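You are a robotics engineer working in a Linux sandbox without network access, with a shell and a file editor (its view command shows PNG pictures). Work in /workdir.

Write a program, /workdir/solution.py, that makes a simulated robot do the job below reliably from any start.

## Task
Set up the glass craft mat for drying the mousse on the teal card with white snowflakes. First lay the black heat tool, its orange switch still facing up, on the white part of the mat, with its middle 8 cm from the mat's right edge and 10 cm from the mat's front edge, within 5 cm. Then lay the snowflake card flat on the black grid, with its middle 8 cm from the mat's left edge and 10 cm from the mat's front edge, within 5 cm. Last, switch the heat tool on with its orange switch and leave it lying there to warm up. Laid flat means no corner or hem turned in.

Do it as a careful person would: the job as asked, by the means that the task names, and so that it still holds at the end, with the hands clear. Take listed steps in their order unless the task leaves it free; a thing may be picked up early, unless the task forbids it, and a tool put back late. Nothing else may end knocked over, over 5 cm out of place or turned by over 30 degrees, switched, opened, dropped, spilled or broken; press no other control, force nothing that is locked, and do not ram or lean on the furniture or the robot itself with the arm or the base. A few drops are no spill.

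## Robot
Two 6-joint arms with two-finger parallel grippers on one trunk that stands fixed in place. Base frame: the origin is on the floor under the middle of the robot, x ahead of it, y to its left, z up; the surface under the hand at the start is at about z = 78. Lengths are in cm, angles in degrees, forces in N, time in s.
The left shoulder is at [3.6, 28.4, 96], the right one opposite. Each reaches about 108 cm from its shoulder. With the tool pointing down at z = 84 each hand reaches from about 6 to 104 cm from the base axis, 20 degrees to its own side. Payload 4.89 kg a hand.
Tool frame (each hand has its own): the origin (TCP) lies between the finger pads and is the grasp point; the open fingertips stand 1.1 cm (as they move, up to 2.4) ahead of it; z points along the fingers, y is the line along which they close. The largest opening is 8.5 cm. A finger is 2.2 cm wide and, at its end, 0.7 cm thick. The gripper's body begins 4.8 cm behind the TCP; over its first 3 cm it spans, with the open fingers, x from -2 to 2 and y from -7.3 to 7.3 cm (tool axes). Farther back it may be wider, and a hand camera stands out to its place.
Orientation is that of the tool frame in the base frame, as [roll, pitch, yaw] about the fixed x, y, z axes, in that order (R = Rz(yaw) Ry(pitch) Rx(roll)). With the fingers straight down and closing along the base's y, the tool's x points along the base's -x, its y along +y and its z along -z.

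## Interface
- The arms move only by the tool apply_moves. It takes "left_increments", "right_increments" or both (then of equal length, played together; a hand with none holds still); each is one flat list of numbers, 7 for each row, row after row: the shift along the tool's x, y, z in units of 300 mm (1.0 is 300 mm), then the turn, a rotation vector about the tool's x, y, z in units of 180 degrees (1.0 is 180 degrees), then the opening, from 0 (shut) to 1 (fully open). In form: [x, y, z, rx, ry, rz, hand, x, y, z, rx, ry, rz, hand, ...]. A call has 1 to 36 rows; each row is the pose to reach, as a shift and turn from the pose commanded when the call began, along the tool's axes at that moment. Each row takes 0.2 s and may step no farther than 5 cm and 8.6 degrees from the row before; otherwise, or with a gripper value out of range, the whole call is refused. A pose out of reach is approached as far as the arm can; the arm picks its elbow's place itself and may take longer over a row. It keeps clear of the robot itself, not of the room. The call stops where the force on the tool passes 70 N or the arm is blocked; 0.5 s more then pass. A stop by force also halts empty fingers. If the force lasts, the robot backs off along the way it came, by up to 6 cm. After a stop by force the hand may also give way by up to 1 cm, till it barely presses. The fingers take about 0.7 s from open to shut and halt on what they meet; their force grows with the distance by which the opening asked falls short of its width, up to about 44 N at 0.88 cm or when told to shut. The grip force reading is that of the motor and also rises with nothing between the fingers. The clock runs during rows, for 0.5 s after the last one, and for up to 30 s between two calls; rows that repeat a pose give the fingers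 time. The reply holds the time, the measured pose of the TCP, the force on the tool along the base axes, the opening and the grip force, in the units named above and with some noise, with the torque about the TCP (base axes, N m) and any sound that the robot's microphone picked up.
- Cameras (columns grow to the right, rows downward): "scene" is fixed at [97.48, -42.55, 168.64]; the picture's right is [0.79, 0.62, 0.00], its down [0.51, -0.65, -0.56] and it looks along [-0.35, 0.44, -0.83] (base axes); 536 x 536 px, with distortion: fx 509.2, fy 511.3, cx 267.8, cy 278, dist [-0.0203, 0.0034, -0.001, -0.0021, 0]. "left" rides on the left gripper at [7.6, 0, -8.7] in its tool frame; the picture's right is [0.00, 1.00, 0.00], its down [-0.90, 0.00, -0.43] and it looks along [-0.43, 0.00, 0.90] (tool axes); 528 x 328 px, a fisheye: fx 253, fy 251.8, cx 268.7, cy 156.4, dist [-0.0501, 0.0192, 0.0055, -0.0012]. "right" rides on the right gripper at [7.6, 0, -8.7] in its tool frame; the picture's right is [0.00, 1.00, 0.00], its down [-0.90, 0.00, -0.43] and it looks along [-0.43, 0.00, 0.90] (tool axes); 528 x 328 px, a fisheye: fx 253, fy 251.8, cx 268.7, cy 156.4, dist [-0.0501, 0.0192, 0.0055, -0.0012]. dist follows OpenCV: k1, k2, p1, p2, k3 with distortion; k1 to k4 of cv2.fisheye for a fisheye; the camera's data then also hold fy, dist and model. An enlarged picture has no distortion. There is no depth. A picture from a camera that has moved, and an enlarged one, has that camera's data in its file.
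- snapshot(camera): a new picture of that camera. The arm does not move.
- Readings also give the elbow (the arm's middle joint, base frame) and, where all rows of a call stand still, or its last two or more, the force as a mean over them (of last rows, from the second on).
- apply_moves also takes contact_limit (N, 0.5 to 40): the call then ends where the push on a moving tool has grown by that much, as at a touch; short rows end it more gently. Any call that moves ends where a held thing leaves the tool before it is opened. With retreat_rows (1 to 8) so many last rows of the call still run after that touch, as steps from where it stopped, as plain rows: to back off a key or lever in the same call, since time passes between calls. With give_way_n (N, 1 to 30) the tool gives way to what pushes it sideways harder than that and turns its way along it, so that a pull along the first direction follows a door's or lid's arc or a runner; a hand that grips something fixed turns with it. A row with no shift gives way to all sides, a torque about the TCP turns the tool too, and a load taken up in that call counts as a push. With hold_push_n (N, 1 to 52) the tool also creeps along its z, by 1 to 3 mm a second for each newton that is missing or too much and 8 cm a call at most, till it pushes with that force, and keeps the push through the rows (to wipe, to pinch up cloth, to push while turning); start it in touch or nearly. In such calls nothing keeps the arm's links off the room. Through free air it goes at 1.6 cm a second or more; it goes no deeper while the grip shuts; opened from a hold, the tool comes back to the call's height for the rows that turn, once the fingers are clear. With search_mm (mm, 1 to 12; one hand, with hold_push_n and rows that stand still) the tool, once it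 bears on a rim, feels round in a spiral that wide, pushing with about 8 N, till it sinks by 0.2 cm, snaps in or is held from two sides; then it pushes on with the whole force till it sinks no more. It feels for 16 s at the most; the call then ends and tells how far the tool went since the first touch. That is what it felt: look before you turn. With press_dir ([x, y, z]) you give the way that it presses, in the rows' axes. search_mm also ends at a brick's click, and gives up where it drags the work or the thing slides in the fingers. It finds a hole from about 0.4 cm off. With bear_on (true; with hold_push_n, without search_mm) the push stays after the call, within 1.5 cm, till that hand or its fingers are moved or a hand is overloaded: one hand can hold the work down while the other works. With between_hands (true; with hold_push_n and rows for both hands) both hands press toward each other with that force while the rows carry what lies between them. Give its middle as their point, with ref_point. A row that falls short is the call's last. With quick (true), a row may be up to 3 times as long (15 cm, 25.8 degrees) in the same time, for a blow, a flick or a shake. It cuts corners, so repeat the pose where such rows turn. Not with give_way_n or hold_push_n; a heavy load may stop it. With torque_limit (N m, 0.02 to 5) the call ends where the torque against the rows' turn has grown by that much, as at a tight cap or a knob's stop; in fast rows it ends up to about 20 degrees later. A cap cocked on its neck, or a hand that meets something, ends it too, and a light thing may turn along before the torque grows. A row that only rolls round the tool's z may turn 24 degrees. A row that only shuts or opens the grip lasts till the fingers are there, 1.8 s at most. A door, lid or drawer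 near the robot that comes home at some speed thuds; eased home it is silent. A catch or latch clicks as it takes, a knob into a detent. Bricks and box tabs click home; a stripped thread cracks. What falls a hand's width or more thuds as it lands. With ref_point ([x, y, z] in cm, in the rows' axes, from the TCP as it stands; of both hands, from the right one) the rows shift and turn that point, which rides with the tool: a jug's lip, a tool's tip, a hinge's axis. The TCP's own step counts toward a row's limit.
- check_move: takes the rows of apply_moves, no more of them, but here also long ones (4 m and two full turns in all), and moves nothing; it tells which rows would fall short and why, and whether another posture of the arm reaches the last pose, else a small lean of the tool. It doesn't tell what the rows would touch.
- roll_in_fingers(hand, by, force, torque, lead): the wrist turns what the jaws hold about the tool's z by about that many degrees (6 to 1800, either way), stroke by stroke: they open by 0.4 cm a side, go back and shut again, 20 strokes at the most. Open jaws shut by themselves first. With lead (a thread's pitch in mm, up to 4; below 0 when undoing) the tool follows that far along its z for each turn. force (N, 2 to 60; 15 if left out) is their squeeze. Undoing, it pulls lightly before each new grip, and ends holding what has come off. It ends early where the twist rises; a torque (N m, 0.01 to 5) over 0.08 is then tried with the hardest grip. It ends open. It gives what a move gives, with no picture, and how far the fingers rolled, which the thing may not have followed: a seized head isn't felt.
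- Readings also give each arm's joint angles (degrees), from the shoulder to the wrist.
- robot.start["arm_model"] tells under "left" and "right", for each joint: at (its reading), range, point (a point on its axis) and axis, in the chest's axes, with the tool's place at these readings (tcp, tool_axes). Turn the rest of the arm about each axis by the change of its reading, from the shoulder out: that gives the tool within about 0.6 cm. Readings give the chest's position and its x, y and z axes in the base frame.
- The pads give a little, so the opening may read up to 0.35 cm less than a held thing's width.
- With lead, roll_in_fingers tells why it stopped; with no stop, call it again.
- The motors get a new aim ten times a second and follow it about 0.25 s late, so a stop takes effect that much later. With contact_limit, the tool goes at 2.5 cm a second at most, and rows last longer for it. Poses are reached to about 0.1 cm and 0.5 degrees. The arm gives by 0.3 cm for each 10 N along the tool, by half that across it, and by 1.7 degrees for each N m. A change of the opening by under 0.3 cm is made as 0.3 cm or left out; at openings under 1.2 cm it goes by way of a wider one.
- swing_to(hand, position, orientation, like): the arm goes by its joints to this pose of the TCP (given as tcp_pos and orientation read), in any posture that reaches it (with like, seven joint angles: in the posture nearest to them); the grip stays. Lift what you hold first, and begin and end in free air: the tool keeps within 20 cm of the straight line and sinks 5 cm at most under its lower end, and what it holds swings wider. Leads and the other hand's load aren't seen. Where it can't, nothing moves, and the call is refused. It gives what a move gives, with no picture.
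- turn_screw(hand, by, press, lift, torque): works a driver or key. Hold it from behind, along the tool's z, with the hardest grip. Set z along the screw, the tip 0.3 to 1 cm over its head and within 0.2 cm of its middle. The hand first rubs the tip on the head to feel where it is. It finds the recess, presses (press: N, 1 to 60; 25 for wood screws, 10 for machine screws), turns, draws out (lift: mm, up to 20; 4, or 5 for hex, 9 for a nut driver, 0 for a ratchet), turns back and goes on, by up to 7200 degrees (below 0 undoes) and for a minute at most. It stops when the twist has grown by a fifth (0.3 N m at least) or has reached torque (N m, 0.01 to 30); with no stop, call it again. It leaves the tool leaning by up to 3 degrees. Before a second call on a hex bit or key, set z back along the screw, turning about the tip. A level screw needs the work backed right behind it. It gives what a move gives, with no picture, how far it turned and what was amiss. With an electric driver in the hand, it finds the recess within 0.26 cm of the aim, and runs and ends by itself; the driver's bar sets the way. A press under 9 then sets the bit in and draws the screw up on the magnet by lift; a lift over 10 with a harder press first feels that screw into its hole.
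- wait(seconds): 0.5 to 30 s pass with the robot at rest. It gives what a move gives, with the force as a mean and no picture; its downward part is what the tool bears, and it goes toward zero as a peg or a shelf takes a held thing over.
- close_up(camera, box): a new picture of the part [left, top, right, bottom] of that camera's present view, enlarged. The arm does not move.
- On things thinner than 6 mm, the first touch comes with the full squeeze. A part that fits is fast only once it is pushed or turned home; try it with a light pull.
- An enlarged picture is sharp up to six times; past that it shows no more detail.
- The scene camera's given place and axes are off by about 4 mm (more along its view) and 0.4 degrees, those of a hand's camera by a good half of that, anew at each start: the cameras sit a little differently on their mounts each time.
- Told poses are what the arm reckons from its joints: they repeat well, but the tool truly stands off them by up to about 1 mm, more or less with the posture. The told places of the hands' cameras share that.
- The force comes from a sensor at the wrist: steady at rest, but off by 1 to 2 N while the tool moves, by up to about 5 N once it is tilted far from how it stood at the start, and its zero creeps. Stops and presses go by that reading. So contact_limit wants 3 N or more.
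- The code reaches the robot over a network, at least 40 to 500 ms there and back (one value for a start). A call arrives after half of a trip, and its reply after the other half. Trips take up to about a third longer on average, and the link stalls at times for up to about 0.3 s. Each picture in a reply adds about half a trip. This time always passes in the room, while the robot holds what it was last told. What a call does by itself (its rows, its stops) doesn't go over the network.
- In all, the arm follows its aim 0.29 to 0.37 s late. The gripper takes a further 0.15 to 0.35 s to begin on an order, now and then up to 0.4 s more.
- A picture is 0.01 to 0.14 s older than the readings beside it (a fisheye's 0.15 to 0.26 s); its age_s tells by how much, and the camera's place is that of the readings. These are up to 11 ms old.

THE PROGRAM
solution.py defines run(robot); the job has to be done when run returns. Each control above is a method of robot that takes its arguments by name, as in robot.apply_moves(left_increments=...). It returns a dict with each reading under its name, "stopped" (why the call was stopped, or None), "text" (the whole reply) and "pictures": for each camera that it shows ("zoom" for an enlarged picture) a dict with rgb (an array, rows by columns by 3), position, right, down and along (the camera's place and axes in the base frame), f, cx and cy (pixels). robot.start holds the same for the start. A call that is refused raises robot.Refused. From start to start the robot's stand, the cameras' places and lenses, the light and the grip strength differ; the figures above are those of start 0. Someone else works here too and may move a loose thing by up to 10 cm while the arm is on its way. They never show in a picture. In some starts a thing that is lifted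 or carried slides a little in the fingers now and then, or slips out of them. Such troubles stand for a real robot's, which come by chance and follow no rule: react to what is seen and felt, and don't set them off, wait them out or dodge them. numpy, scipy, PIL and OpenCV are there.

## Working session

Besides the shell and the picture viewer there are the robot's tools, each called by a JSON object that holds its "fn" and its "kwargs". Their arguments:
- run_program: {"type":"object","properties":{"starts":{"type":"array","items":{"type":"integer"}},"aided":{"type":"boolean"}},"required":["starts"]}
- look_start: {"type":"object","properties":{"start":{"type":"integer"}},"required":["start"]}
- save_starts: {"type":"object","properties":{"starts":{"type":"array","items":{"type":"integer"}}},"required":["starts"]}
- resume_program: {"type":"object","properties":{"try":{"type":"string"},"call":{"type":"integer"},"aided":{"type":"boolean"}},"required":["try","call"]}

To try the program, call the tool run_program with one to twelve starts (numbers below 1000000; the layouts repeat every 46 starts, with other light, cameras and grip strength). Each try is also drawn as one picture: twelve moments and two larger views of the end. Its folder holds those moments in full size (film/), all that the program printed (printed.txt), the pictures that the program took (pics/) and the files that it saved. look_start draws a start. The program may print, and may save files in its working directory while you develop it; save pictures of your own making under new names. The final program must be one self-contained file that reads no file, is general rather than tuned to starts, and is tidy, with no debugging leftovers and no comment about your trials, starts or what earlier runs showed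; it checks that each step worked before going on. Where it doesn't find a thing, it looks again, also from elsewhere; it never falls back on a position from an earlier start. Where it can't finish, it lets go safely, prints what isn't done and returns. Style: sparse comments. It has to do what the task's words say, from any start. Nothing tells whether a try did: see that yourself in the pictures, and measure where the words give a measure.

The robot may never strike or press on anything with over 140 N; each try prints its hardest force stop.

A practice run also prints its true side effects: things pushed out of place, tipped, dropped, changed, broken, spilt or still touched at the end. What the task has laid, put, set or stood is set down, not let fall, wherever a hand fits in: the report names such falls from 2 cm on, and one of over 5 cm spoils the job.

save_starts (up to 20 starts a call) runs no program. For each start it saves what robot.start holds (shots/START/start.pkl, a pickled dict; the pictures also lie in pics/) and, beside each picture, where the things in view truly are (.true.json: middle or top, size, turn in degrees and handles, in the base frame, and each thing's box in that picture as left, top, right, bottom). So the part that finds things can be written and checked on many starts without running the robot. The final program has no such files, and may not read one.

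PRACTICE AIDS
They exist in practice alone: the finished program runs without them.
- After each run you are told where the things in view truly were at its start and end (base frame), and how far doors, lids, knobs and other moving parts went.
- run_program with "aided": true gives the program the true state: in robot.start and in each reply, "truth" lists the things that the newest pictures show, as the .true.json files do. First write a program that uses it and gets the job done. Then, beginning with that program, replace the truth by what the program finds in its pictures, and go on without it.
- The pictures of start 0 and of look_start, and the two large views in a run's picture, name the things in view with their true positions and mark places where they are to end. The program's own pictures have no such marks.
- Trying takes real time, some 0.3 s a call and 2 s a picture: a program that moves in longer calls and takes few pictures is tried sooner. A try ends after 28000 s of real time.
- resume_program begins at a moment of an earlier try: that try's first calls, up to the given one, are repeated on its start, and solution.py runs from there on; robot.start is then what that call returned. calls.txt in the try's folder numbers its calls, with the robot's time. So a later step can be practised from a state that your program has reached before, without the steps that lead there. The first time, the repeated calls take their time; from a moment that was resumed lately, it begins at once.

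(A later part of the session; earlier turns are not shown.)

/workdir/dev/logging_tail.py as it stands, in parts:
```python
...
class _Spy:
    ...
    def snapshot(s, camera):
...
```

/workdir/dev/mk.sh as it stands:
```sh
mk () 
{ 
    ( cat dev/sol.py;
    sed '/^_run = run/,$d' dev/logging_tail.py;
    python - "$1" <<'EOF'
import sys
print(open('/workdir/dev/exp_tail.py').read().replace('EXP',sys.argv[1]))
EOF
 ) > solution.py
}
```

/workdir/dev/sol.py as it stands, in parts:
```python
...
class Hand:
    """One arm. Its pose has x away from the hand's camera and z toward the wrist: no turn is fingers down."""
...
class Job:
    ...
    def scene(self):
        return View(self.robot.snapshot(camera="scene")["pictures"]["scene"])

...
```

{"fn": "run_program", "kwargs": {"starts": [0,2,13,14,16,22], "aided": true}}

```text
start 0: the program ran to its end; ended at 247 s after 150 calls; force stops 0; side effects: none; picture: runs/028_start0/film.png
truly, at the start (base frame, cm): heat tool middle [74.4, -8.6, 81.3], turned 45.0 degrees; white mixing field top [75.2, -26.3, 78.7], turned -90.0 degrees; teal snowflake card middle [81.6, 3.7, 78.7], its own corners [[72.9, 5.4, 78.7], [82.1, -5.1, 78.8], [90.2, 1.9, 78.7], [81.0, 12.5, 78.7]], 100% lying open; black grid top [75.5, 20.7, 78.7], turned -90.0 degrees; heat tool switch middle [71.9, -11.1, 84.1], turned to -0.0 degrees (shut 0.0, open 14.0); craft spatula middle [50.9, -10.6, 78.6], turned 0.0 degrees; plain teal card middle [70.2, 37.7, 78.0], its own corners [[64.4, 44.4, 78.0], [65.2, 30.4, 78.0], [76.0, 31.1, 78.0], [75.1, 45.0, 78.0]], 100% lying open
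truly, at the end (base frame, cm): heat tool middle [75.2, -23.9, 81.3], turned -10.0 degrees; white mixing field top [75.2, -26.3, 78.7], turned -90.0 degrees; teal snowflake card middle [75.5, 19.9, 78.7], its own corners [[68.3, 14.9, 78.7], [82.3, 14.2, 78.7], [82.8, 25.0, 78.7], [68.8, 25.6, 78.7]], 100% lying open; black grid top [75.5, 20.7, 78.7], turned -90.0 degrees; heat tool switch middle [71.8, -23.4, 84.1], turned to 14.0 degrees (shut 0.0, open 14.0); wire stand middle [75.5, -28.6, 81.2], turned to 0.1 degrees (shut 0.0, open 65.0); right tape strip middle [78.5, -14.1, 78.9], turned -90.0 degrees; heat tool cord middle [71.2, -40.6, 78.8]; pearl mousse jar middle [88.3, -18.4, 80.2], turned -15.0 degrees; plain teal card middle [70.2, 37.7, 78.0], its own corners [[64.4, 44.4, 78.0], [65.2, 30.4, 78.0], [76.0, 31.1, 78.0], [75.1, 45.0, 78.0]], 100% lying open; snowflake stencil middle [78.0, -6.5, 78.7], turned -84.0 degrees; left tape strip middle [74.7, -0.5, 78.9], turned -90.0 degrees; white card middle [83.7, 38.1, 78.0], its own corners [[79.0, 45.6, 78.0], [77.6, 31.6, 78.0], [88.4, 30.6, 78.0], [89.7, 44.6, 78.0]], 100% lying open; far tape strip middle [86.7, -4.4, 78.9], turned -90.0 degrees; craft spatula middle [50.9, -10.6, 78.6], turned 0.0 degrees; pearl jar lid middle [96.1, -27.2, 79.4], turned -90.0 degrees
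truly, parts that move: heat tool switch turns from 0 (shut) to 14 (open) degrees: -0 at the start, -0 to 14 on the way, 14 at the end; wire stand turns from 0 (shut) to 65 (open) degrees: 0 at the start, 0 to 0.1 on the way, 0.1 at the end
tool -1 -5 30 card 2 10 30

start 2: the program ran to its end; ended at 212 s after 143 calls; force stops 0; side effects: harm booked: mousse smeared (snow card, law craft: 0.0 to 0.0152); picture: runs/028_start2/film.png
truly, at the start (base frame, cm): heat tool middle [77.8, -8.3, 81.3], turned 50.0 degrees; white mixing field top [80.0, -25.9, 78.7], turned -86.0 degrees; teal snowflake card middle [84.0, 4.5, 78.7], its own corners [[75.2, 5.5, 78.7], [85.2, -4.2, 78.8], [92.7, 3.5, 78.7], [82.7, 13.3, 78.7]], 100% lying open; black grid top [76.6, 20.9, 78.7], turned -86.0 degrees; heat tool switch middle [75.6, -11.0, 84.1], turned to -0.0 degrees (shut 0.0, open 14.0); craft spatula middle [54.6, -12.2, 78.6], turned 4.0 degrees; wire stand middle [82.0, -10.4, 81.3], turned to 0.0 degrees (shut 0.0, open 65.0); plain teal card middle [69.9, 37.5, 78.0], its own corners [[63.5, 43.7, 78.0], [65.5, 29.8, 78.0], [76.2, 31.3, 78.0], [74.2, 45.2, 78.0]], 100% lying open; right tape strip middle [82.4, -13.4, 78.9], turned -86.0 degrees; left tape strip middle [77.4, -0.2, 78.9], turned -86.0 degrees; snowflake stencil middle [81.2, -5.9, 78.7], turned -79.0 degrees
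truly, at the end (base frame, cm): heat tool middle [79.9, -24.1, 81.3], turned -6.0 degrees; white mixing field top [80.0, -25.9, 78.7], turned -86.0 degrees; teal snowflake card middle [76.6, 20.0, 78.7], its own corners [[70.0, 14.2, 78.7], [83.9, 15.1, 78.7], [83.2, 25.9, 78.7], [69.3, 25.0, 78.7]], 100% lying open; black grid top [76.6, 20.9, 78.7], turned -86.0 degrees; heat tool switch middle [76.4, -23.9, 84.1], turned to 14.0 degrees (shut 0.0, open 14.0); wire stand middle [80.5, -28.7, 81.1], turned to 0.0 degrees (shut 0.0, open 65.0); heat tool cord middle [76.7, -40.3, 78.8]; right tape strip middle [86.5, -13.0, 78.9], turned -94.0 degrees; pearl mousse jar middle [92.5, -17.0, 80.2], turned -11.0 degrees; plain teal card middle [69.9, 37.5, 78.0], its own corners [[63.5, 43.7, 78.0], [65.5, 29.8, 78.0], [76.2, 31.3, 78.0], [74.2, 45.2, 78.0]], 100% lying open; left tape strip middle [83.4, 0.9, 78.9], turned -94.0 degrees; snowflake stencil middle [86.5, -5.4, 78.7], turned -87.0 degrees; white card middle [83.3, 39.0, 78.0], its own corners [[78.0, 46.1, 78.0], [77.8, 32.1, 78.0], [88.6, 31.9, 78.0], [88.8, 45.9, 78.0]], 100% lying open; craft spatula middle [54.6, -12.2, 78.6], turned 4.0 degrees; glass craft mat middle [86.5, -0.8, 78.3], turned -86.0 degrees; pearl jar lid middle [101.0, -25.1, 79.4], turned -86.0 degrees
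truly, parts that move: heat tool switch turns from 0 (shut) to 14 (open) degrees: -0 at the start, -0 to 14 on the way, 14 at the end; wire stand turns from 0 (shut) to 65 (open) degrees: 0 at the start, 0 to 0 on the way, 0 at the end
tool -6 -7 -20 card 10 0 25

start 13: the program ran to its end; ended at 179 s after 112 calls; force stops 0; side effects: none; picture: runs/028_start13/film.png
truly, at the start (base frame, cm): heat tool middle [70.6, -9.1, 81.3], turned 48.0 degrees; white mixing field top [72.3, -26.7, 78.7], turned -87.0 degrees; teal snowflake card middle [77.0, 3.6, 78.7], its own corners [[68.3, 4.9, 78.7], [78.1, -5.2, 78.8], [85.8, 2.4, 78.7], [76.0, 12.4, 78.7]], 100% lying open; black grid top [70.1, 20.2, 78.7], turned -87.0 degrees; heat tool switch middle [68.3, -11.7, 84.1], turned to -0.0 degrees (shut 0.0, open 14.0); craft spatula middle [47.3, -12.4, 78.6], turned 3.0 degrees; wire stand middle [74.8, -11.2, 81.3], turned to 0.0 degrees (shut 0.0, open 65.0); plain teal card middle [63.7, 36.9, 78.0], its own corners [[57.5, 43.3, 78.0], [59.2, 29.4, 78.0], [69.9, 30.6, 78.0], [68.3, 44.5, 78.0]], 100% lying open; right tape strip middle [75.0, -14.3, 78.9], turned -87.0 degrees
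truly, at the end (base frame, cm): heat tool middle [72.7, -24.8, 81.3], turned -8.0 degrees; white mixing field top [72.3, -26.7, 78.7], turned -87.0 degrees; teal snowflake card middle [70.2, 23.0, 78.7], its own corners [[61.5, 24.3, 78.7], [71.2, 14.2, 78.7], [78.9, 21.7, 78.7], [69.3, 31.8, 78.7]], 100% lying open; black grid top [70.1, 20.2, 78.7], turned -87.0 degrees; heat tool switch middle [69.2, -24.4, 84.1], turned to 0.0 degrees (shut 0.0, open 14.0); wire stand middle [73.2, -29.5, 81.1], turned to 0.0 degrees (shut 0.0, open 65.0); right tape strip middle [75.0, -14.3, 78.9], turned -87.0 degrees; heat tool cord middle [69.0, -40.9, 78.8]; pearl mousse jar middle [85.1, -18.1, 80.2], turned -12.0 degrees; plain teal card middle [63.7, 36.9, 78.0], its own corners [[57.5, 43.3, 78.0], [59.2, 29.4, 78.0], [69.9, 30.6, 78.0], [68.3, 44.5, 78.0]], 100% lying open; snowflake stencil middle [74.1, -6.8, 78.7], turned -81.0 degrees; left tape strip middle [70.4, -0.9, 78.9], turned -87.0 degrees; white card middle [77.2, 38.1, 78.0], its own corners [[72.1, 45.3, 78.0], [71.5, 31.3, 78.0], [82.3, 30.9, 78.0], [82.9, 44.9, 78.0]], 100% lying open; far tape strip middle [82.6, -4.2, 78.9], turned -87.0 degrees; pearl jar lid middle [93.4, -26.4, 79.4], turned -87.0 degrees; glass craft mat middle [79.5, -1.7, 78.3], turned -87.0 degrees
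truly, parts that move: heat tool switch turns from 0 (shut) to 14 (open) degrees: -0 at the start, -0 to -0 on the way, 0 at the end; wire stand turns from 0 (shut) to 65 (open) degrees: 0 at the start, 0 to 0 on the way, 0 at the end
tool -5 7 25 card 7 7 -30
Not done: lay the snowflake card on the grid; switch the heat tool on (the snowflake card is not to be seen or is out of reach).

start 14: the program ran to its end; ended at 243 s after 155 calls; force stops 0; side effects: none; picture: runs/028_start14/film.png
truly, at the start (base frame, cm): heat tool middle [75.6, -21.3, 81.3], turned 40.0 degrees; white mixing field top [74.8, -39.0, 78.7], turned -95.0 degrees; teal snowflake card middle [83.7, -9.6, 78.7], its own corners [[75.2, -7.1, 78.7], [83.5, -18.4, 78.8], [92.2, -12.1, 78.7], [84.0, -0.8, 78.7]], 100% lying open; black grid top [79.2, 7.8, 78.7], turned -95.0 degrees; heat tool switch middle [72.9, -23.5, 84.1], turned to -0.0 degrees (shut 0.0, open 14.0); wire stand middle [79.4, -24.0, 81.3], turned to 0.0 degrees (shut 0.0, open 65.0); heat tool cord middle [73.9, -54.4, 78.8]; right tape strip middle [79.2, -27.1, 78.9], turned -95.0 degrees; craft spatula middle [52.0, -21.3, 78.6], turned -5.0 degrees; pearl mousse jar middle [88.6, -32.2, 80.2], turned -20.0 degrees; snowflake stencil middle [79.3, -19.5, 78.7], turned -89.0 degrees; left tape strip middle [76.5, -13.2, 78.9], turned -95.0 degrees; heat tool plug middle [74.8, -71.1, 82.8], turned -95.0 degrees
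truly, at the end (base frame, cm): heat tool middle [75.0, -36.8, 81.3], turned -16.0 degrees; white mixing field top [74.8, -39.0, 78.7], turned -95.0 degrees; teal snowflake card middle [78.9, 7.2, 78.7], its own corners [[71.1, 2.9, 78.7], [85.0, 0.8, 78.7], [86.6, 11.5, 78.7], [72.7, 13.6, 78.7]], 100% lying open; black grid top [79.2, 7.8, 78.7], turned -95.0 degrees; heat tool switch middle [71.7, -36.0, 84.1], turned to 14.0 degrees (shut 0.0, open 14.0); wire stand middle [74.9, -41.5, 81.2], turned to 0.0 degrees (shut 0.0, open 65.0); right tape strip middle [77.4, -26.8, 78.9], turned -76.0 degrees; heat tool cord middle [69.6, -52.5, 78.8]; snowflake stencil middle [75.1, -19.9, 78.7], turned -70.0 degrees; pearl mousse jar middle [88.6, -32.2, 80.2], turned -20.0 degrees; plain teal card middle [75.3, 25.3, 78.0], its own corners [[70.1, 32.4, 78.0], [69.7, 18.4, 78.0], [80.5, 18.1, 78.0], [80.9, 32.1, 78.0]], 100% lying open; left tape strip middle [70.6, -15.0, 78.9], turned -76.0 degrees; far tape strip middle [83.1, -15.8, 78.9], turned -76.0 degrees; white card middle [88.8, 24.5, 78.0], its own corners [[84.7, 32.4, 78.0], [82.2, 18.6, 78.0], [92.8, 16.6, 78.0], [95.4, 30.4, 78.0]], 100% lying open; pearl jar lid middle [95.6, -41.6, 79.4], turned -95.0 degrees; craft spatula middle [52.0, -21.3, 78.6], turned -5.0 degrees
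truly, parts that move: heat tool switch turns from 0 (shut) to 14 (open) degrees: -0 at the start, -0 to 14 on the way, 14 at the end; wire stand turns from 0 (shut) to 65 (open) degrees: 0 at the start, 0 to 0 on the way, 0 at the end
tool -8 0 0 card -9 3 -35

start 16: the program ran to its end; ended at 241 s after 158 calls; force stops 0; side effects: harm booked: mousse smeared (snow card, law craft: 0.0 to 0.0152); picture: runs/028_start16/film.png
truly, at the start (base frame, cm): heat tool middle [72.4, -5.1, 81.3], turned 49.0 degrees; white mixing field top [74.4, -22.8, 78.7], turned -87.0 degrees; teal snowflake card middle [78.7, 7.6, 78.7], its own corners [[70.0, 8.8, 78.7], [79.9, -1.1, 78.8], [87.5, 6.5, 78.7], [77.6, 16.4, 78.7]], 100% lying open; black grid top [71.6, 24.2, 78.7], turned -87.0 degrees; heat tool switch middle [70.2, -7.8, 84.1], turned to -0.0 degrees (shut 0.0, open 14.0); plain teal card middle [65.0, 40.8, 78.0], its own corners [[58.8, 47.0, 78.0], [60.6, 33.2, 78.0], [71.3, 34.6, 78.0], [69.5, 48.4, 78.0]], 100% lying open; craft spatula middle [49.2, -8.8, 78.6], turned 3.0 degrees; wire stand middle [76.7, -7.2, 81.3], turned to 0.0 degrees (shut 0.0, open 65.0); white card middle [78.5, 42.1, 78.0], its own corners [[73.3, 49.3, 78.0], [72.9, 35.3, 78.0], [83.7, 35.0, 78.0], [84.1, 49.0, 78.0]], 100% lying open; right tape strip middle [76.9, -10.3, 78.9], turned -87.0 degrees; left tape strip middle [72.2, 3.0, 78.9], turned -87.0 degrees
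truly, at the end (base frame, cm): heat tool middle [74.1, -20.5, 81.3], turned -7.0 degrees; white mixing field top [74.4, -22.8, 78.7], turned -87.0 degrees; teal snowflake card middle [71.7, 23.5, 78.7], its own corners [[65.1, 17.7, 78.7], [79.0, 18.5, 78.7], [78.4, 29.2, 78.7], [64.4, 28.4, 78.7]], 100% lying open; black grid top [71.6, 24.2, 78.7], turned -87.0 degrees; heat tool switch middle [70.6, -20.2, 84.1], turned to 14.0 degrees (shut 0.0, open 14.0); wire stand middle [74.7, -25.1, 81.1], turned to 0.0 degrees (shut 0.0, open 65.0); right tape strip middle [81.0, -11.8, 78.9], turned -94.0 degrees; heat tool cord middle [69.3, -37.2, 78.8]; pearl mousse jar middle [87.1, -14.2, 80.2], turned -12.0 degrees; plain teal card middle [65.0, 40.8, 78.0], its own corners [[58.8, 47.0, 78.0], [60.6, 33.2, 78.0], [71.3, 34.6, 78.0], [69.5, 48.4, 78.0]], 100% lying open; snowflake stencil middle [81.0, -4.2, 78.7], turned -88.0 degrees; white card middle [78.5, 42.1, 78.0], its own corners [[73.3, 49.3, 78.0], [72.9, 35.3, 78.0], [83.7, 35.0, 78.0], [84.1, 49.0, 78.0]], 100% lying open; left tape strip middle [78.0, 2.1, 78.9], turned -94.0 degrees; craft spatula middle [49.2, -8.8, 78.6], turned 3.0 degrees; pearl jar lid middle [95.4, -22.2, 79.4], turned -87.0 degrees; glass craft mat middle [81.2, 2.3, 78.3], turned -87.0 degrees
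truly, parts that move: heat tool switch turns from 0 (shut) to 14 (open) degrees: -0 at the start, -0 to 14 on the way, 14 at the end; wire stand turns from 0 (shut) to 65 (open) degrees: 0 at the start, 0 to 0 on the way, 0 at the end; water mister button slides from 0 (shut) to 5 (open) mm: -0 at the start, -0 to -0 on the way, -0 at the end
tool -7 3 -25 card 9 -4 -10

start 22: the program ran to its end; ended at 252 s after 151 calls; force stops 0; side effects: none; picture: runs/028_start22/film.png
truly, at the start (base frame, cm): heat tool middle [79.4, -5.7, 81.3], turned 51.0 degrees; white mixing field top [82.1, -23.2, 78.7], turned -84.0 degrees; teal snowflake card middle [85.1, 7.3, 78.7], its own corners [[76.3, 8.1, 78.7], [86.6, -1.4, 78.8], [93.9, 6.5, 78.7], [83.6, 16.0, 78.7]], 100% lying open; black grid top [77.2, 23.5, 78.7], turned -84.0 degrees; heat tool switch middle [77.2, -8.4, 84.1], turned to -0.0 degrees (shut 0.0, open 14.0); craft spatula middle [56.3, -10.3, 78.6], turned 6.0 degrees; plain teal card middle [70.0, 39.9, 78.0], its own corners [[63.5, 45.8, 78.0], [65.9, 32.0, 78.0], [76.5, 33.9, 78.0], [74.1, 47.7, 78.0]], 100% lying open; wire stand middle [83.7, -7.7, 81.3], turned to 0.0 degrees (shut 0.0, open 65.0)
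truly, at the end (base frame, cm): heat tool middle [82.2, -21.3, 81.3], turned -4.0 degrees; white mixing field top [82.1, -23.2, 78.7], turned -84.0 degrees; teal snowflake card middle [77.1, 22.8, 78.7], its own corners [[70.7, 16.7, 78.7], [84.6, 18.1, 78.7], [83.5, 28.9, 78.7], [69.5, 27.4, 78.7]], 100% lying open; black grid top [77.2, 23.5, 78.7], turned -84.0 degrees; heat tool switch middle [78.7, -21.2, 84.1], turned to 14.0 degrees (shut 0.0, open 14.0); wire stand middle [83.0, -25.9, 81.1], turned to 0.0 degrees (shut 0.0, open 65.0); heat tool cord middle [79.9, -37.7, 78.8]; right tape strip middle [88.5, -10.5, 78.9], turned -86.0 degrees; pearl mousse jar middle [94.3, -13.9, 80.2], turned -9.0 degrees; plain teal card middle [70.0, 39.9, 78.0], its own corners [[63.5, 45.8, 78.0], [65.9, 32.0, 78.0], [76.5, 33.9, 78.0], [74.1, 47.7, 78.0]], 100% lying open; snowflake stencil middle [87.5, -3.0, 78.7], turned -80.0 degrees; left tape strip middle [83.7, 2.8, 78.9], turned -86.0 degrees; white card middle [83.4, 41.7, 78.0], its own corners [[77.9, 48.7, 78.0], [78.1, 34.7, 78.0], [88.9, 34.8, 78.0], [88.7, 48.8, 78.0]], 100% lying open; craft spatula middle [56.3, -10.3, 78.6], turned 6.0 degrees; pearl jar lid middle [103.1, -21.8, 79.4], turned -84.0 degrees; glass craft mat middle [87.8, 2.1, 78.3], turned -84.0 degrees
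truly, parts that move: heat tool switch turns from 0 (shut) to 14 (open) degrees: -0 at the start, -0 to 14 on the way, 14 at the end; wire stand turns from 0 (shut) to 65 (open) degrees: 0 at the start, 0 to 0 on the way, 0 at the end
tool -2 -7 15 card 10 0 25
```

```bash
cd /workdir && for d in runs/027*; do echo "== $d $(cat $d/printed.txt | tail -3)"; sed -n '/real job/,$p' $d/log.txt | grep -E 'find_tool|find_card|card_is_at False|STOP' | grep -v 'changed by as much' | cut -c1-170; done
```

```text
== runs/027* cat: 'runs/027*/printed.txt': No such file or directory
sed: can't read runs/027*/log.txt: No such file or directory
```

```bash
cd /workdir && for d in runs/028*; do echo "== $d $(cat $d/printed.txt | head -1)"; cat $d/log.txt | grep -E 'real job|find_card|card_is_at False|STOP' | grep -v 'changed by as much' | cut -c1-130; done; sed -n '/find_card/,$p' runs/028_start13/log.txt | head -28 | cut -c1-200
```

```text
== runs/028_start0 tool -1 -5 30 card 2 10 30
   # find_card [82.15, 3.55, 78.7, 0.0, 0.0, -48.75] [[82.0, 4.0, [15.1, 11.6], 1.13, 0.8]] {'centre': [81.6, 3.7, 78.7]}
   # find_card [81.95, 3.34, 78.7, 0.0, 0.0, -48.95] [[82.0, 3.0, [14.6, 11.3], 1.08, 0.91]] {'centre': [81.6, 3.7, 78.7]}
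=========== real job
   # find_card [84.23, 13.35, 78.7, 0.0, 0.0, -19.23] [[84.0, 13.0, [15.2, 11.7], 1.16, 0.79]] {'centre': [83.6, 13.4, 78.7]}
   # find_card [84.11, 13.19, 78.7, 0.0, 0.0, -19.44] [[84.0, 13.0, [14.7, 11.4], 1.09, 0.91]] {'centre': [83.6, 13.4, 78.7]}
   # find_card [76.07, 19.82, 78.7, 0.0, 0.0, -2.66] [[76.0, 20.0, [14.7, 11.4], 1.1, 0.9]] {'centre': [75.5, 19.9, 78.7]}
== runs/028_start13 tool -5 7 25 card 7 7 -30
   # find_card [77.15, 3.45, 78.7, 0.0, 0.0, -45.0] [[77.0, 3.0, [15.1, 11.5], 1.12, 0.79]] {'centre': [77.0, 3.6, 78.7]}
   # find_card [77.0, 3.52, 78.7, 0.0, 0.0, -45.62] [[77.0, 4.0, [14.6, 11.3], 1.08, 0.91]] {'centre': [77.0, 3.6, 78.7]}
=========== real job
   # find_card [83.82, 10.72, 78.7, 0.0, 0.0, -76.37] [[84.0, 11.0, [15.0, 11.9], 1.11, 0.78]] {'centre': [83.7, 10.8, 78.7]}
   # find_card [83.65, 10.77, 78.7, 0.0, 0.0, -76.33] [[84.0, 11.0, [14.6, 11.3], 1.09, 0.91]] {'centre': [83.7, 10.8, 78.7]}
   # find_card None None {'centre': [70.2, 23.0, 78.7]}
   # find_card None None {'centre': [70.2, 23.0, 78.7]}
   # find_card None None {'centre': [70.2, 23.0, 78.7]}
   # find_card [70.42, 23.09, 78.7, 0.0, 0.0, -46.17] [[70.0, 23.0, [14.4, 11.6], 1.03, 0.81]] {'centre': [70.2, 23.0, 78.7]}
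   # find_card None None {'centre': [70.2, 23.0, 78.7]}
   # find_card None None {'centre': [70.2, 23.0, 78.7]}
   # find_card None None {'centre': [70.2, 23.0, 78.7]}
   # find_card None None {'centre': [70.2, 23.0, 78.7]}
== runs/028_start14 tool -8 0 0 card -9 3 -35
   # find_card [83.92, -9.63, 78.7, 0.0, 0.0, -52.74] [[84.0, -10.0, [15.2, 11.7], 1.14, 0.77]] {'centre': [83.7, -9.6, 78.7]}
   # find_card [83.91, -9.79, 78.7, 0.0, 0.0, -53.97] [[84.0, -10.0, [14.6, 11.3], 1.07, 0.9]] {'centre': [83.7, -9.6, 78.7]}
=========== real job
   # find_card [75.15, -5.85, 78.7, 0.0, 0.0, -90.0] [[75.0, -6.0, [15.0, 11.7], 1.12, 0.78]] {'centre': [75.1, -5.8, 78.7]}
   # find_card [75.18, -5.92, 78.7, 0.0, 0.0, -89.05] [[75.0, -6.0, [14.5, 11.3], 1.06, 0.9]] {'centre': [75.1, -5.8, 78.7]}
   # find_card [79.03, 7.15, 78.7, 0.0, 0.0, -8.26] [[79.0, 7.0, [14.6, 11.3], 1.08, 0.88]] {'centre': [78.9, 7.2, 78.7]}
== runs/028_start16 tool -7 3 -25 card 9 -4 -10
   # find_card [78.75, 7.33, 78.7, 0.0, 0.0, -45.47] [[79.0, 7.0, [15.2, 11.7], 1.14, 0.78]] {'centre': [78.7, 7.6, 78.7]}
   # find_card [78.85, 7.68, 78.7, 0.0, 0.0, -45.0] [[79.0, 8.0, [14.7, 11.3], 1.09, 0.9]] {'centre': [78.7, 7.6, 78.7]}
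=========== real job
   # find_card [88.35, 3.86, 78.7, 0.0, 0.0, -60.95] [[88.0, 4.0, [15.5, 11.9], 1.03, 0.76]] {'centre': [88.2, 4.3, 78.8]}
   # find_card [88.34, 4.33, 78.7, 0.0, 0.0, -59.86] [[88.0, 4.0, [14.9, 11.5], 1.11, 0.89]] {'centre': [88.2, 4.3, 78.8]}
   # find_card [71.81, 23.49, 78.7, 0.0, 0.0, 2.6] [[72.0, 23.0, [14.9, 11.5], 1.12, 0.9]] {'centre': [71.7, 23.5, 78.7]}
== runs/028_start2 tool -6 -7 -20 card 10 0 25
   # find_card [83.81, 4.18, 78.7, 0.0, 0.0, -44.05] [[84.0, 4.0, [15.2, 11.6], 1.13, 0.78]] {'centre': [84.0, 4.5, 78.7]}
   # find_card [83.89, 4.58, 78.7, 0.0, 0.0, -44.1] [[84.0, 5.0, [14.8, 11.4], 1.1, 0.9]] {'centre': [84.0, 4.5, 78.7]}
=========== real job
   # find_card [94.1, 5.08, 78.7, 0.0, 0.0, -23.2] [[94.0, 5.0, [15.2, 11.8], 1.04, 0.78]] {'centre': [94.2, 5.4, 78.7]}
   # find_card [94.1, 5.38, 78.7, 0.0, 0.0, -23.33] [[94.0, 5.0, [14.8, 11.5], 1.11, 0.89]] {'centre': [94.2, 5.4, 78.7]}
   # find_card [76.47, 20.07, 78.7, 0.0, 0.0, 3.58] [[76.0, 20.0, [14.8, 11.5], 1.12, 0.89]] {'centre': [76.6, 20.0, 78.7]}
== runs/028_start22 tool -2 -7 15 card 10 0 25
   # find_card [85.23, 6.91, 78.7, 0.0, 0.0, -42.42] [[85.0, 7.0, [15.1, 11.6], 1.12, 0.78]] {'centre': [85.1, 7.3, 78.7]}
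   # find_card [85.08, 7.08, 78.7, 0.0, 0.0, -42.71] [[85.0, 7.0, [14.4, 11.3], 1.06, 0.91]] {'centre': [85.1, 7.3, 78.7]}
=========== real job
   # find_card [94.68, 8.03, 78.7, 0.0, 0.0, -17.88] [[95.0, 8.0, [14.7, 11.8], 1.04, 0.79]] {'centre': [94.9, 8.3, 78.7]}
   # find_card [94.96, 8.01, 78.7, 0.0, 0.0, -17.95] [[95.0, 8.0, [14.6, 11.3], 1.09, 0.89]] {'centre': [94.9, 8.3, 78.7]}
   # find_card [77.14, 22.53, 78.7, 0.0, 0.0, 5.91] [[77.0, 23.0, [14.6, 11.3], 1.08, 0.9]] {'centre': [77.1, 22.8, 78.7]}
   # find_card [77.15, 3.45, 78.7, 0.0, 0.0, -45.0] [[77.0, 3.0, [15.1, 11.5], 1.12, 0.79]] {'centre': [77.0, 3.6, 78.7]}
44 L 9 [76.66, 3.94, 93.86] [-179.7, 12.1, 127.5] F [-0.6, -0.2, -0.6] w 6.84 0.0    t 63.5
45 snap left
   # find_card [77.0, 3.52, 78.7, 0.0, 0.0, -45.62] [[77.0, 4.0, [14.6, 11.3], 1.08, 0.91]] {'centre': [77.0, 3.6, 78.7]}
46 L 8 [73.0, 4.3, 93.39] [179.9, 25.0, 169.6] F [0.2, 0.6, -0.1] w 6.84 0.2    t 66.3
   # bare_spot [76.81, 5.57, 78.7] None 
47 L 3 [73.0, 4.29, 93.39] [179.9, 24.9, 170.1] F [-0.1, 0.2, 0.4] w 5.04 0.0    t 68.3
48 L 9 [76.99, 5.52, 82.01] [-180.0, 25.3, 169.6] F [-0.2, -0.3, -0.5] w 5.04 0.1    t 70.9
49 snap left
   # card_is_at True [2468.0, 1.0, 0.0] {'centre': [77.0, 3.6, 78.7]}
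50 L 34 [76.91, 5.54, 81.18] [179.9, 24.8, 170.1] F [0.0, 0.0, 0.7] w 5.04 0.1 {'contact_limit': 3.0} STOP stopped in row 22 (left hand): the force on the tool changed by as much as was a  t 76.3
51 L 3 [76.91, 5.53, 81.17] [179.9, 24.9, 170.1] F [-0.6, 0.1, 3.9] w 5.04 0.5 {'hold_push_n': 3.5}   t 77.7
52 L 7 [79.67, 8.52, 81.15] [179.8, 24.9, 170.0] F [-1.4, 0.0, 3.7] w 5.04 0.8 {'hold_push_n': 3.5}   t 80.0
53 snap left
   # card_is_at True [2253.0, 1.0, 0.0] {'centre': [79.8, 6.6, 78.7]}
54 L 17 [84.59, 12.57, 81.15] [179.8, 25.2, 139.8] F [-0.9, -0.8, 3.7] w 5.08 0.6 {'hold_push_n': 3.5}   t 84.6
55 snap left
   # card_is_at True [2267.0, 1.0, 0.01] {'centre': [83.7, 10.9, 78.7]}
56 L 8 [84.57, 12.61, 81.56] [179.7, 25.1, 139.8] F [-0.7, -0.3, -0.7] w 5.04 0.0    t 87.3
57 L 7 [84.57, 12.59, 90.7] [179.7, 25.1, 139.8] F [-0.7, 0.3, -0.3] w 5.04 0.0    t 89.5
58 L 9 [64.7, 19.17, 108.77] [180.0, 9.9, -176.9] F [0.0, -0.5, 0.2] w 5.04 0.0    t 92.1
59 snap right
   # find_tool [72.63, -24.74, 81.3, -0.46, 0.0, -9.0] [0.15, 0.12, [0.14, 0.05, 0.01]] {'centre': [72.8, -24.5, 81.3], 'yaw': -7.0, 'tilt': 2}
60 R 4 [69.65, -24.24, 87.67] [180.0, -0.1, 171.0] F [-0.1, -0.2, -0.1] w 6.8 0.1    t 94.4
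61 R 15 [69.71, -24.26, 81.23] [180.0, -0.1, 171.0] F [-0.6, 0.0, 0.1] w 6.8 0.0 {'contact_limit': 6.0}   t 98.2
62 snap right
   # ring_offset 0.06 None {'centre': [72.8, -24.5, 81.3], 'yaw': -7.0, 'tilt': 2}
63 R 3 [69.71, -24.26, 81.24] [180.0, -0.1, 171.0] F [-0.2, 0.5, -0.1] w 5.24 20.4    t 100.3
```

View /workdir/runs/028_start13/film.png

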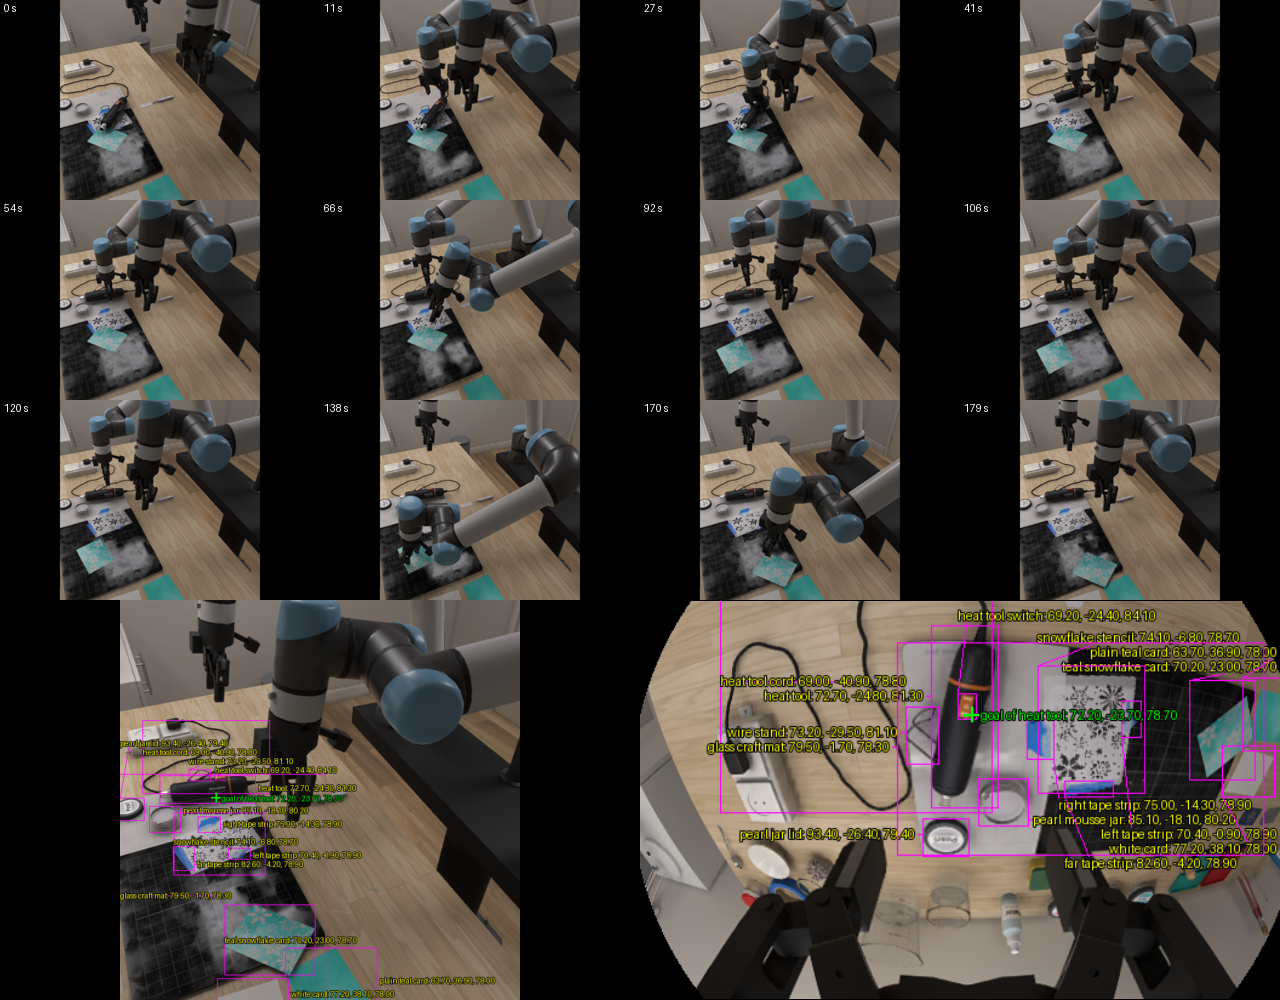

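```bash
cd /workdir && sed -n '/real job/,$p' runs/028_start13/log.txt | sed -n '/find_card/,$p' | head -22 | cut -c1-200; echo; for s in 2 16 14; do grep -E 'real job|hold_push|card_is_at| L .*contact_limit' runs/028_start$s/log.txt | cut -c1-150; echo; done
```

```text
   # find_card [83.82, 10.72, 78.7, 0.0, 0.0, -76.37] [[84.0, 11.0, [15.0, 11.9], 1.11, 0.78]] {'centre': [83.7, 10.8, 78.7]}
80 L 9 [83.31, 11.29, 93.89] [-179.9, 11.9, 133.1] F [0.0, 0.2, -0.1] w 6.84 0.1    t 127.5
81 snap left
   # find_card [83.65, 10.77, 78.7, 0.0, 0.0, -76.33] [[84.0, 11.0, [14.6, 11.3], 1.09, 0.91]] {'centre': [83.7, 10.8, 78.7]}
   # bare_spot [84.08, 12.83, 78.7] None 
82 L 3 [83.31, 11.29, 93.89] [-179.9, 11.9, 133.1] F [-0.2, 0.4, -0.4] w 5.04 0.2    t 129.7
83 L 9 [84.58, 12.37, 81.89] [-179.9, 11.9, 133.1] F [-0.4, 0.2, -0.1] w 5.04 0.0    t 132.3
84 snap left
   # card_is_at True [2224.0, 1.0, 0.0] {'centre': [83.7, 10.8, 78.7]}
85 L 34 [84.6, 12.34, 81.06] [-179.9, 11.9, 133.1] F [-0.3, 0.4, 1.8] w 5.04 0.6 {'contact_limit': 3.0} STOP stopped in row 22 (left hand): the force on the tool changed by as much as was a  t 137.7
86 L 3 [84.57, 12.35, 81.05] [-179.8, 11.9, 133.1] F [-0.6, 0.6, 4.3] w 5.04 0.1 {'hold_push_n': 3.9}   t 139.1
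87 L 6 [81.26, 14.56, 81.04] [-179.8, 12.0, 133.1] F [0.7, -0.6, 4.0] w 5.04 0.4 {'hold_push_n': 3.9}   t 141.1
88 snap left
   # card_is_at True [2077.0, 1.0, 0.0] {'centre': [80.1, 13.2, 78.7]}
89 L 36 [68.88, 20.77, 81.03] [-179.7, 12.1, -147.6] F [0.8, -0.7, 3.8] w 5.04 0.7 {'hold_push_n': 3.9}   t 149.4
90 snap left
   # card_is_at True [2057.0, 1.0, 0.0] {'centre': [70.1, 19.4, 78.7]}
91 L 8 [68.93, 20.79, 81.49] [-179.8, 12.1, -147.7] F [0.5, -0.6, -0.1] w 5.04 0.0    t 152.2
92 L 7 [68.86, 20.77, 90.75] [-179.8, 12.1, -147.7] F [0.1, -0.7, 0.0] w 5.04 0.0    t 154.4
93 L 9 [69.73, 19.68, 93.84] [179.8, 12.1, 161.1] F [-0.3, -0.3, -0.9] w 5.04 0.0    t 157.0
94 L 3 [69.73, 19.68, 93.84] [179.8, 12.1, 161.1] F [-0.2, -0.2, -0.7] w 6.84 0.1    t 159.0
95 snap left

   # card_is_at True [2588.0, 1.0, 0.0] {'centre': [84.0, 4.5, 78.7]}
48 L 33 [85.02, 3.1, 81.19] [-179.8, 24.9, 142.4] F [-1.2, -0.3, 1.0] w 5.04 0.5 {'contact_limit': 3.0} STOP stopped in row 21 (left hand): the force 
49 L 3 [85.03, 3.09, 81.17] [-179.8, 25.0, 142.4] F [-1.1, -0.1, 3.8] w 5.04 0.0 {'hold_push_n': 4.5}   t 69.9
50 L 7 [89.07, 3.36, 81.16] [-179.9, 25.0, 142.3] F [-0.8, -0.2, 5.4] w 5.04 0.9 {'hold_push_n': 4.5}   t 72.0
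   # card_is_at True [2456.0, 1.0, 0.02] {'centre': [88.0, 4.8, 78.7]}
52 L 15 [95.51, 4.42, 81.16] [-179.9, 24.8, 167.6] F [-0.9, -0.6, 3.2] w 5.04 1.2 {'hold_push_n': 4.5}   t 76.0
   # card_is_at True [2447.0, 1.0, 0.06] {'centre': [94.2, 5.4, 78.7]}
=========== real job
   # card_is_at True [2193.0, 1.0, 0.05] {'centre': [94.2, 5.4, 78.7]}
111 L 33 [91.76, 7.03, 81.16] [-179.9, 23.0, 143.9] F [-0.8, -0.5, 0.6] w 5.04 0.0 {'contact_limit': 3.0} STOP stopped in row 22 (left hand): the forc
112 L 3 [91.77, 7.03, 81.15] [180.0, 23.1, 143.8] F [-1.4, -0.2, 4.9] w 5.04 0.7 {'hold_push_n': 4.4}   t 171.3
113 L 7 [88.73, 9.66, 81.14] [-180.0, 23.2, 143.9] F [0.0, -0.4, 4.6] w 5.04 0.1 {'hold_push_n': 4.4}   t 173.4
   # card_is_at True [2026.0, 1.0, 0.08] {'centre': [91.1, 8.0, 78.7]}
115 L 21 [73.71, 20.42, 81.16] [180.0, 23.2, 170.8] F [0.4, -1.7, 4.5] w 5.04 0.4 {'hold_push_n': 4.4}   t 178.5
   # card_is_at True [2038.0, 1.0, 0.05] {'centre': [76.6, 20.0, 78.7]}
   # card_is_at True [2961.0, 1.0, 0.0] {'centre': [76.6, 20.0, 78.7]}

   # card_is_at True [2676.0, 1.0, 0.01] {'centre': [78.7, 7.6, 78.7]}
50 L 33 [80.25, 7.41, 81.17] [-179.8, 24.7, 160.4] F [-0.5, 2.9, 2.4] w 5.05 0.1 {'contact_limit': 3.0} STOP stopped in row 21 (left hand): the force 
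51 L 3 [80.26, 7.41, 81.16] [-179.8, 24.8, 160.4] F [-0.6, 2.9, 5.4] w 5.05 0.2 {'hold_push_n': 5.2}   t 73.8
52 L 6 [84.03, 6.1, 81.16] [-179.8, 24.8, 160.3] F [-1.8, 3.5, 5.4] w 5.05 0.7 {'hold_push_n': 5.2}   t 75.8
   # card_is_at True [2541.0, 1.0, 0.01] {'centre': [82.5, 6.3, 78.8]}
54 L 8 [89.51, 3.85, 81.16] [-179.8, 25.0, 150.2] F [-1.3, 3.8, 4.9] w 5.05 0.4 {'hold_push_n': 5.2}   t 78.5
   # card_is_at True [2543.0, 1.0, 0.02] {'centre': [88.0, 4.3, 78.8]}
=========== real job
   # card_is_at True [2231.0, 1.0, 0.02] {'centre': [88.2, 4.3, 78.8]}
124 L 36 [88.22, 6.46, 81.1] [-179.8, 15.8, 130.4] F [-0.2, 1.8, 1.6] w 5.05 0.8 {'contact_limit': 3.0} STOP stopped in row 24 (left hand): the force 
125 L 3 [88.22, 6.46, 81.09] [-179.8, 15.9, 130.4] F [-0.5, 1.7, 4.5] w 5.05 0.2 {'hold_push_n': 5.1}   t 193.7
126 L 7 [85.59, 9.51, 81.08] [-179.8, 15.9, 130.4] F [0.2, 0.9, 4.3] w 5.05 0.2 {'hold_push_n': 5.1}   t 195.9
   # card_is_at True [2070.0, 1.0, 0.01] {'centre': [85.6, 7.4, 78.7]}
128 L 34 [69.92, 24.37, 81.08] [-179.8, 15.9, -167.2] F [-0.2, 0.3, 4.5] w 5.05 0.3 {'hold_push_n': 5.1}   t 203.7
   # card_is_at True [2074.0, 1.0, 0.01] {'centre': [71.8, 23.4, 78.7]}
   # card_is_at True [2961.0, 1.0, 0.0] {'centre': [71.7, 23.5, 78.7]}

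   # card_is_at True [2179.0, 1.0, 0.0] {'centre': [83.7, -9.6, 78.7]}
52 L 35 [81.83, -8.77, 81.21] [180.0, 24.9, 172.4] F [0.3, 0.5, 0.6] w 5.04 0.3 {'contact_limit': 3.0} STOP stopped in row 22 (left hand): the force o
53 L 3 [81.83, -8.78, 81.2] [179.9, 25.0, 172.4] F [0.0, 0.6, 3.7] w 5.04 0.6 {'hold_push_n': 3.7}   t 77.7
54 L 7 [78.15, -7.17, 81.2] [179.9, 25.1, 172.3] F [0.9, 0.0, 3.5] w 5.04 0.2 {'hold_push_n': 3.7}   t 79.9
   # card_is_at True [1917.0, 1.0, 0.0] {'centre': [80.1, -8.0, 78.7]}
56 L 20 [74.07, -3.96, 81.2] [179.8, 25.2, 137.3] F [0.3, -0.3, 2.9] w 5.04 0.1 {'hold_push_n': 3.7}   t 85.0
   # card_is_at True [1912.0, 1.0, 0.0] {'centre': [75.1, -5.8, 78.7]}
=========== real job
   # card_is_at True [2259.0, 1.0, 0.0] {'centre': [75.1, -5.8, 78.7]}
121 L 35 [76.23, -4.67, 81.12] [-180.0, 12.1, 120.2] F [-0.4, 0.1, 1.1] w 5.04 0.6 {'contact_limit': 3.0} STOP stopped in row 22 (left hand): the forc
122 L 3 [76.23, -4.67, 81.11] [-180.0, 12.1, 120.2] F [-0.9, 0.6, 4.2] w 5.04 0.5 {'hold_push_n': 4.5}   t 194.4
123 L 6 [77.45, -0.82, 81.1] [-180.0, 12.2, 120.2] F [-0.4, -0.2, 4.6] w 5.04 0.0 {'hold_push_n': 4.5}   t 196.4
   # card_is_at True [2093.0, 1.0, 0.0] {'centre': [76.3, -1.9, 78.7]}
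125 L 36 [77.78, 8.37, 81.11] [-180.0, 12.3, -155.6] F [-1.1, 0.0, 3.6] w 5.04 0.9 {'hold_push_n': 4.5}   t 204.7
   # card_is_at True [2082.0, 1.0, 0.0] {'centre': [78.9, 7.1, 78.7]}
   # card_is_at True [2961.0, 1.0, 0.0] {'centre': [78.9, 7.2, 78.7]}
```

```bash
cd /workdir && grep -n '' runs/028_start13/calls.txt | sed -n 90,102p | cut -c1-150; cat > dev/exp_tail.py <<'E'

def run(robot):
    raw=robot
    robot=_Spy(robot)
    robot.start=raw.wait(seconds=0.5) if 'left_tcp_pos' not in raw.start else raw.start
    h=Hand(robot,'left')
    def tell(tag=''):
        for c in ('scene','left'):
            r=raw.snapshot(camera=c)
            t=[t for t in r.get('truth',[]) if t['name']=='teal snowflake card']
        print(tag,np.round(h.pose,1),[{k:v for k,v in e.items() if k not in('name','box')} for e in t])
    EXP
E
source dev/mk.sh; mk "tell(); h.move(h.pose.moved(0.6*UP),0.1); tell(); h.rise(); tell(); h.move(Pose(69.73,19.68,93.84,0,-12,-18.9)); tell(); h.fingers(6.8); tell()"
```

```text
90:90 141.1 s apply_moves
91:91 141.3 s snapshot
92:92 149.4 s apply_moves
93:93 149.6 s snapshot
94:94 152.2 s apply_moves
95:95 154.4 s apply_moves
96:96 157.0 s apply_moves
97:97 159.0 s apply_moves
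98:98 159.2 s snapshot
99:99 161.4 s apply_moves
100:100 161.6 s snapshot
101:101 163.7 s apply_moves
102:102 164.0 s snapshot
```

{"fn": "resume_program", "kwargs": {"try": "028_start13", "call": 92, "aided": true}}

```text
start 13: the program ran to its end; ended at 162 s after 14 calls; force stops 0; side effects: none; picture: runs/029_start13/film.png
truly, at the start (base frame, cm): heat tool middle [70.6, -9.1, 81.3], turned 48.0 degrees; white mixing field top [72.3, -26.7, 78.7], turned -87.0 degrees; teal snowflake card middle [77.0, 3.6, 78.7], its own corners [[68.3, 4.9, 78.7], [78.1, -5.2, 78.8], [85.8, 2.4, 78.7], [76.0, 12.4, 78.7]], 100% lying open; black grid top [70.1, 20.2, 78.7], turned -87.0 degrees; heat tool switch middle [68.3, -11.7, 84.1], turned to -0.0 degrees (shut 0.0, open 14.0); craft spatula middle [47.3, -12.4, 78.6], turned 3.0 degrees; wire stand middle [74.8, -11.2, 81.3], turned to 0.0 degrees (shut 0.0, open 65.0); plain teal card middle [63.7, 36.9, 78.0], its own corners [[57.5, 43.3, 78.0], [59.2, 29.4, 78.0], [69.9, 30.6, 78.0], [68.3, 44.5, 78.0]], 100% lying open; right tape strip middle [75.0, -14.3, 78.9], turned -87.0 degrees
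truly, at the end (base frame, cm): heat tool middle [72.7, -24.8, 81.3], turned -8.0 degrees; white mixing field top [72.3, -26.7, 78.7], turned -87.0 degrees; teal snowflake card middle [69.1, 20.5, 78.7], its own corners [[60.6, 18.0, 78.7], [73.6, 12.9, 78.7], [77.6, 22.9, 78.7], [64.6, 28.1, 78.7]], 100% lying open; black grid top [70.1, 20.2, 78.7], turned -87.0 degrees; heat tool switch middle [69.2, -24.4, 84.1], turned to 0.0 degrees (shut 0.0, open 14.0); plain teal card middle [63.7, 36.9, 78.0], its own corners [[57.5, 43.3, 78.0], [59.2, 29.4, 78.0], [69.9, 30.6, 78.0], [68.3, 44.5, 78.0]], 100% lying open; left tape strip middle [70.4, -0.9, 78.9], turned -87.0 degrees; white card middle [77.2, 38.1, 78.0], its own corners [[72.1, 45.3, 78.0], [71.5, 31.3, 78.0], [82.3, 30.9, 78.0], [82.9, 44.9, 78.0]], 100% lying open; glass craft mat middle [79.5, -1.7, 78.3], turned -87.0 degrees; wire stand middle [73.2, -29.5, 81.1], turned to 0.0 degrees (shut 0.0, open 65.0); brown gift tag middle [89.3, 36.7, 78.1], turned -79.0 degrees; snowflake stencil middle [74.1, -6.8, 78.7], turned -81.0 degrees; far tape strip middle [82.6, -4.2, 78.9], turned -87.0 degrees; right tape strip middle [75.0, -14.3, 78.9], turned -87.0 degrees; heat tool cord middle [69.0, -40.9, 78.8]; pearl mousse jar middle [85.1, -18.1, 80.2], turned -12.0 degrees
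truly, parts that move: heat tool switch turns from 0 (shut) to 14 (open) degrees: -0 at the start, -0 to -0 on the way, 0 at the end; wire stand turns from 0 (shut) to 65 (open) degrees: 0 at the start, 0 to 0 on the way, 0 at the end
 [ 68.9  20.8  81.   -0.3 -12.1  32.4] [{'centre': [70.1, 19.4, 78.7], 'corners': [[77.0, 24.8, 78.7], [63.0, 24.8, 78.8], [63.1, 14.0, 78.7], [77.1, 14.0, 78.7]], 'top_z': 78.8, 'own_corners': [[63.1, 14.0, 78.7], [77.1, 14.0, 78.7], [77.0, 24.8, 78.7], [63.0, 24.8, 78.8]], 'lies_open': 1.0}]
 [ 68.9  20.8  81.5  -0.2 -12.1  32.3] [{'centre': [69.6, 18.9, 79.1], 'corners': [[77.2, 23.3, 78.7], [63.4, 25.3, 79.4], [61.9, 14.6, 79.8], [75.7, 12.6, 78.8]], 'top_z': 79.8, 'own_corners': [[61.9, 14.6, 79.8], [75.7, 12.6, 78.8], [77.2, 23.3, 78.7], [63.4, 25.3, 79.4]], 'lies_open': 1.0}]
 [ 68.9  20.7  90.8  -0.2 -12.1  32.4] [{'centre': [69.1, 20.5, 78.7], 'corners': [[77.6, 22.9, 78.7], [64.6, 28.1, 78.7], [60.6, 18.0, 78.7], [73.6, 12.9, 78.7]], 'top_z': 78.7, 'own_corners': [[60.6, 18.0, 78.7], [73.6, 12.9, 78.7], [77.6, 22.9, 78.7], [64.6, 28.1, 78.7]], 'lies_open': 1.0}]
 [ 69.7  19.6  93.8   0.3 -12.2 -18.7] [{'centre': [69.1, 20.5, 78.7], 'corners': [[77.6, 22.9, 78.7], [64.6, 28.1, 78.7], [60.6, 18.0, 78.7], [73.6, 12.9, 78.7]], 'top_z': 78.7, 'own_corners': [[60.6, 18.0, 78.7], [73.6, 12.9, 78.7], [77.6, 22.9, 78.7], [64.6, 28.1, 78.7]], 'lies_open': 1.0}]
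 [ 69.7  19.6  93.8   0.3 -12.2 -18.7] [{'centre': [69.1, 20.5, 78.7], 'corners': [[77.6, 22.9, 78.7], [64.6, 28.1, 78.7], [60.6, 18.0, 78.7], [73.6, 12.9, 78.7]], 'top_z': 78.7, 'own_corners': [[60.6, 18.0, 78.7], [73.6, 12.9, 78.7], [77.6, 22.9, 78.7], [64.6, 28.1, 78.7]], 'lies_open': 1.0}]
```

```bash
cd /workdir && ls runs/029_start13/pics/*.png; python - <<'E'
from PIL import Image
import glob
L=sorted(glob.glob('runs/029_start13/pics/*left.png'))[-5:-2]; S=sorted(glob.glob('runs/029_start13/pics/*scene.png'))[-5:-2]
W=Image.new('RGB',(3*528,328+420))
for i,(l,s) in enumerate(zip(L,S)):
    W.paste(Image.open(l),(i*528,0)); W.paste(Image.open(s).crop((110,370,310,530)).resize((528,420),Image.LANCZOS),(i*528,328))
W.save('/tmp/a.png')
E
```

```text
runs/029_start13/pics/115_scene.png
runs/029_start13/pics/116_left.png
runs/029_start13/pics/118_scene.png
runs/029_start13/pics/119_left.png
runs/029_start13/pics/121_scene.png
runs/029_start13/pics/122_left.png
runs/029_start13/pics/124_scene.png
runs/029_start13/pics/125_left.png
runs/029_start13/pics/127_scene.png
runs/029_start13/pics/128_left.png
```

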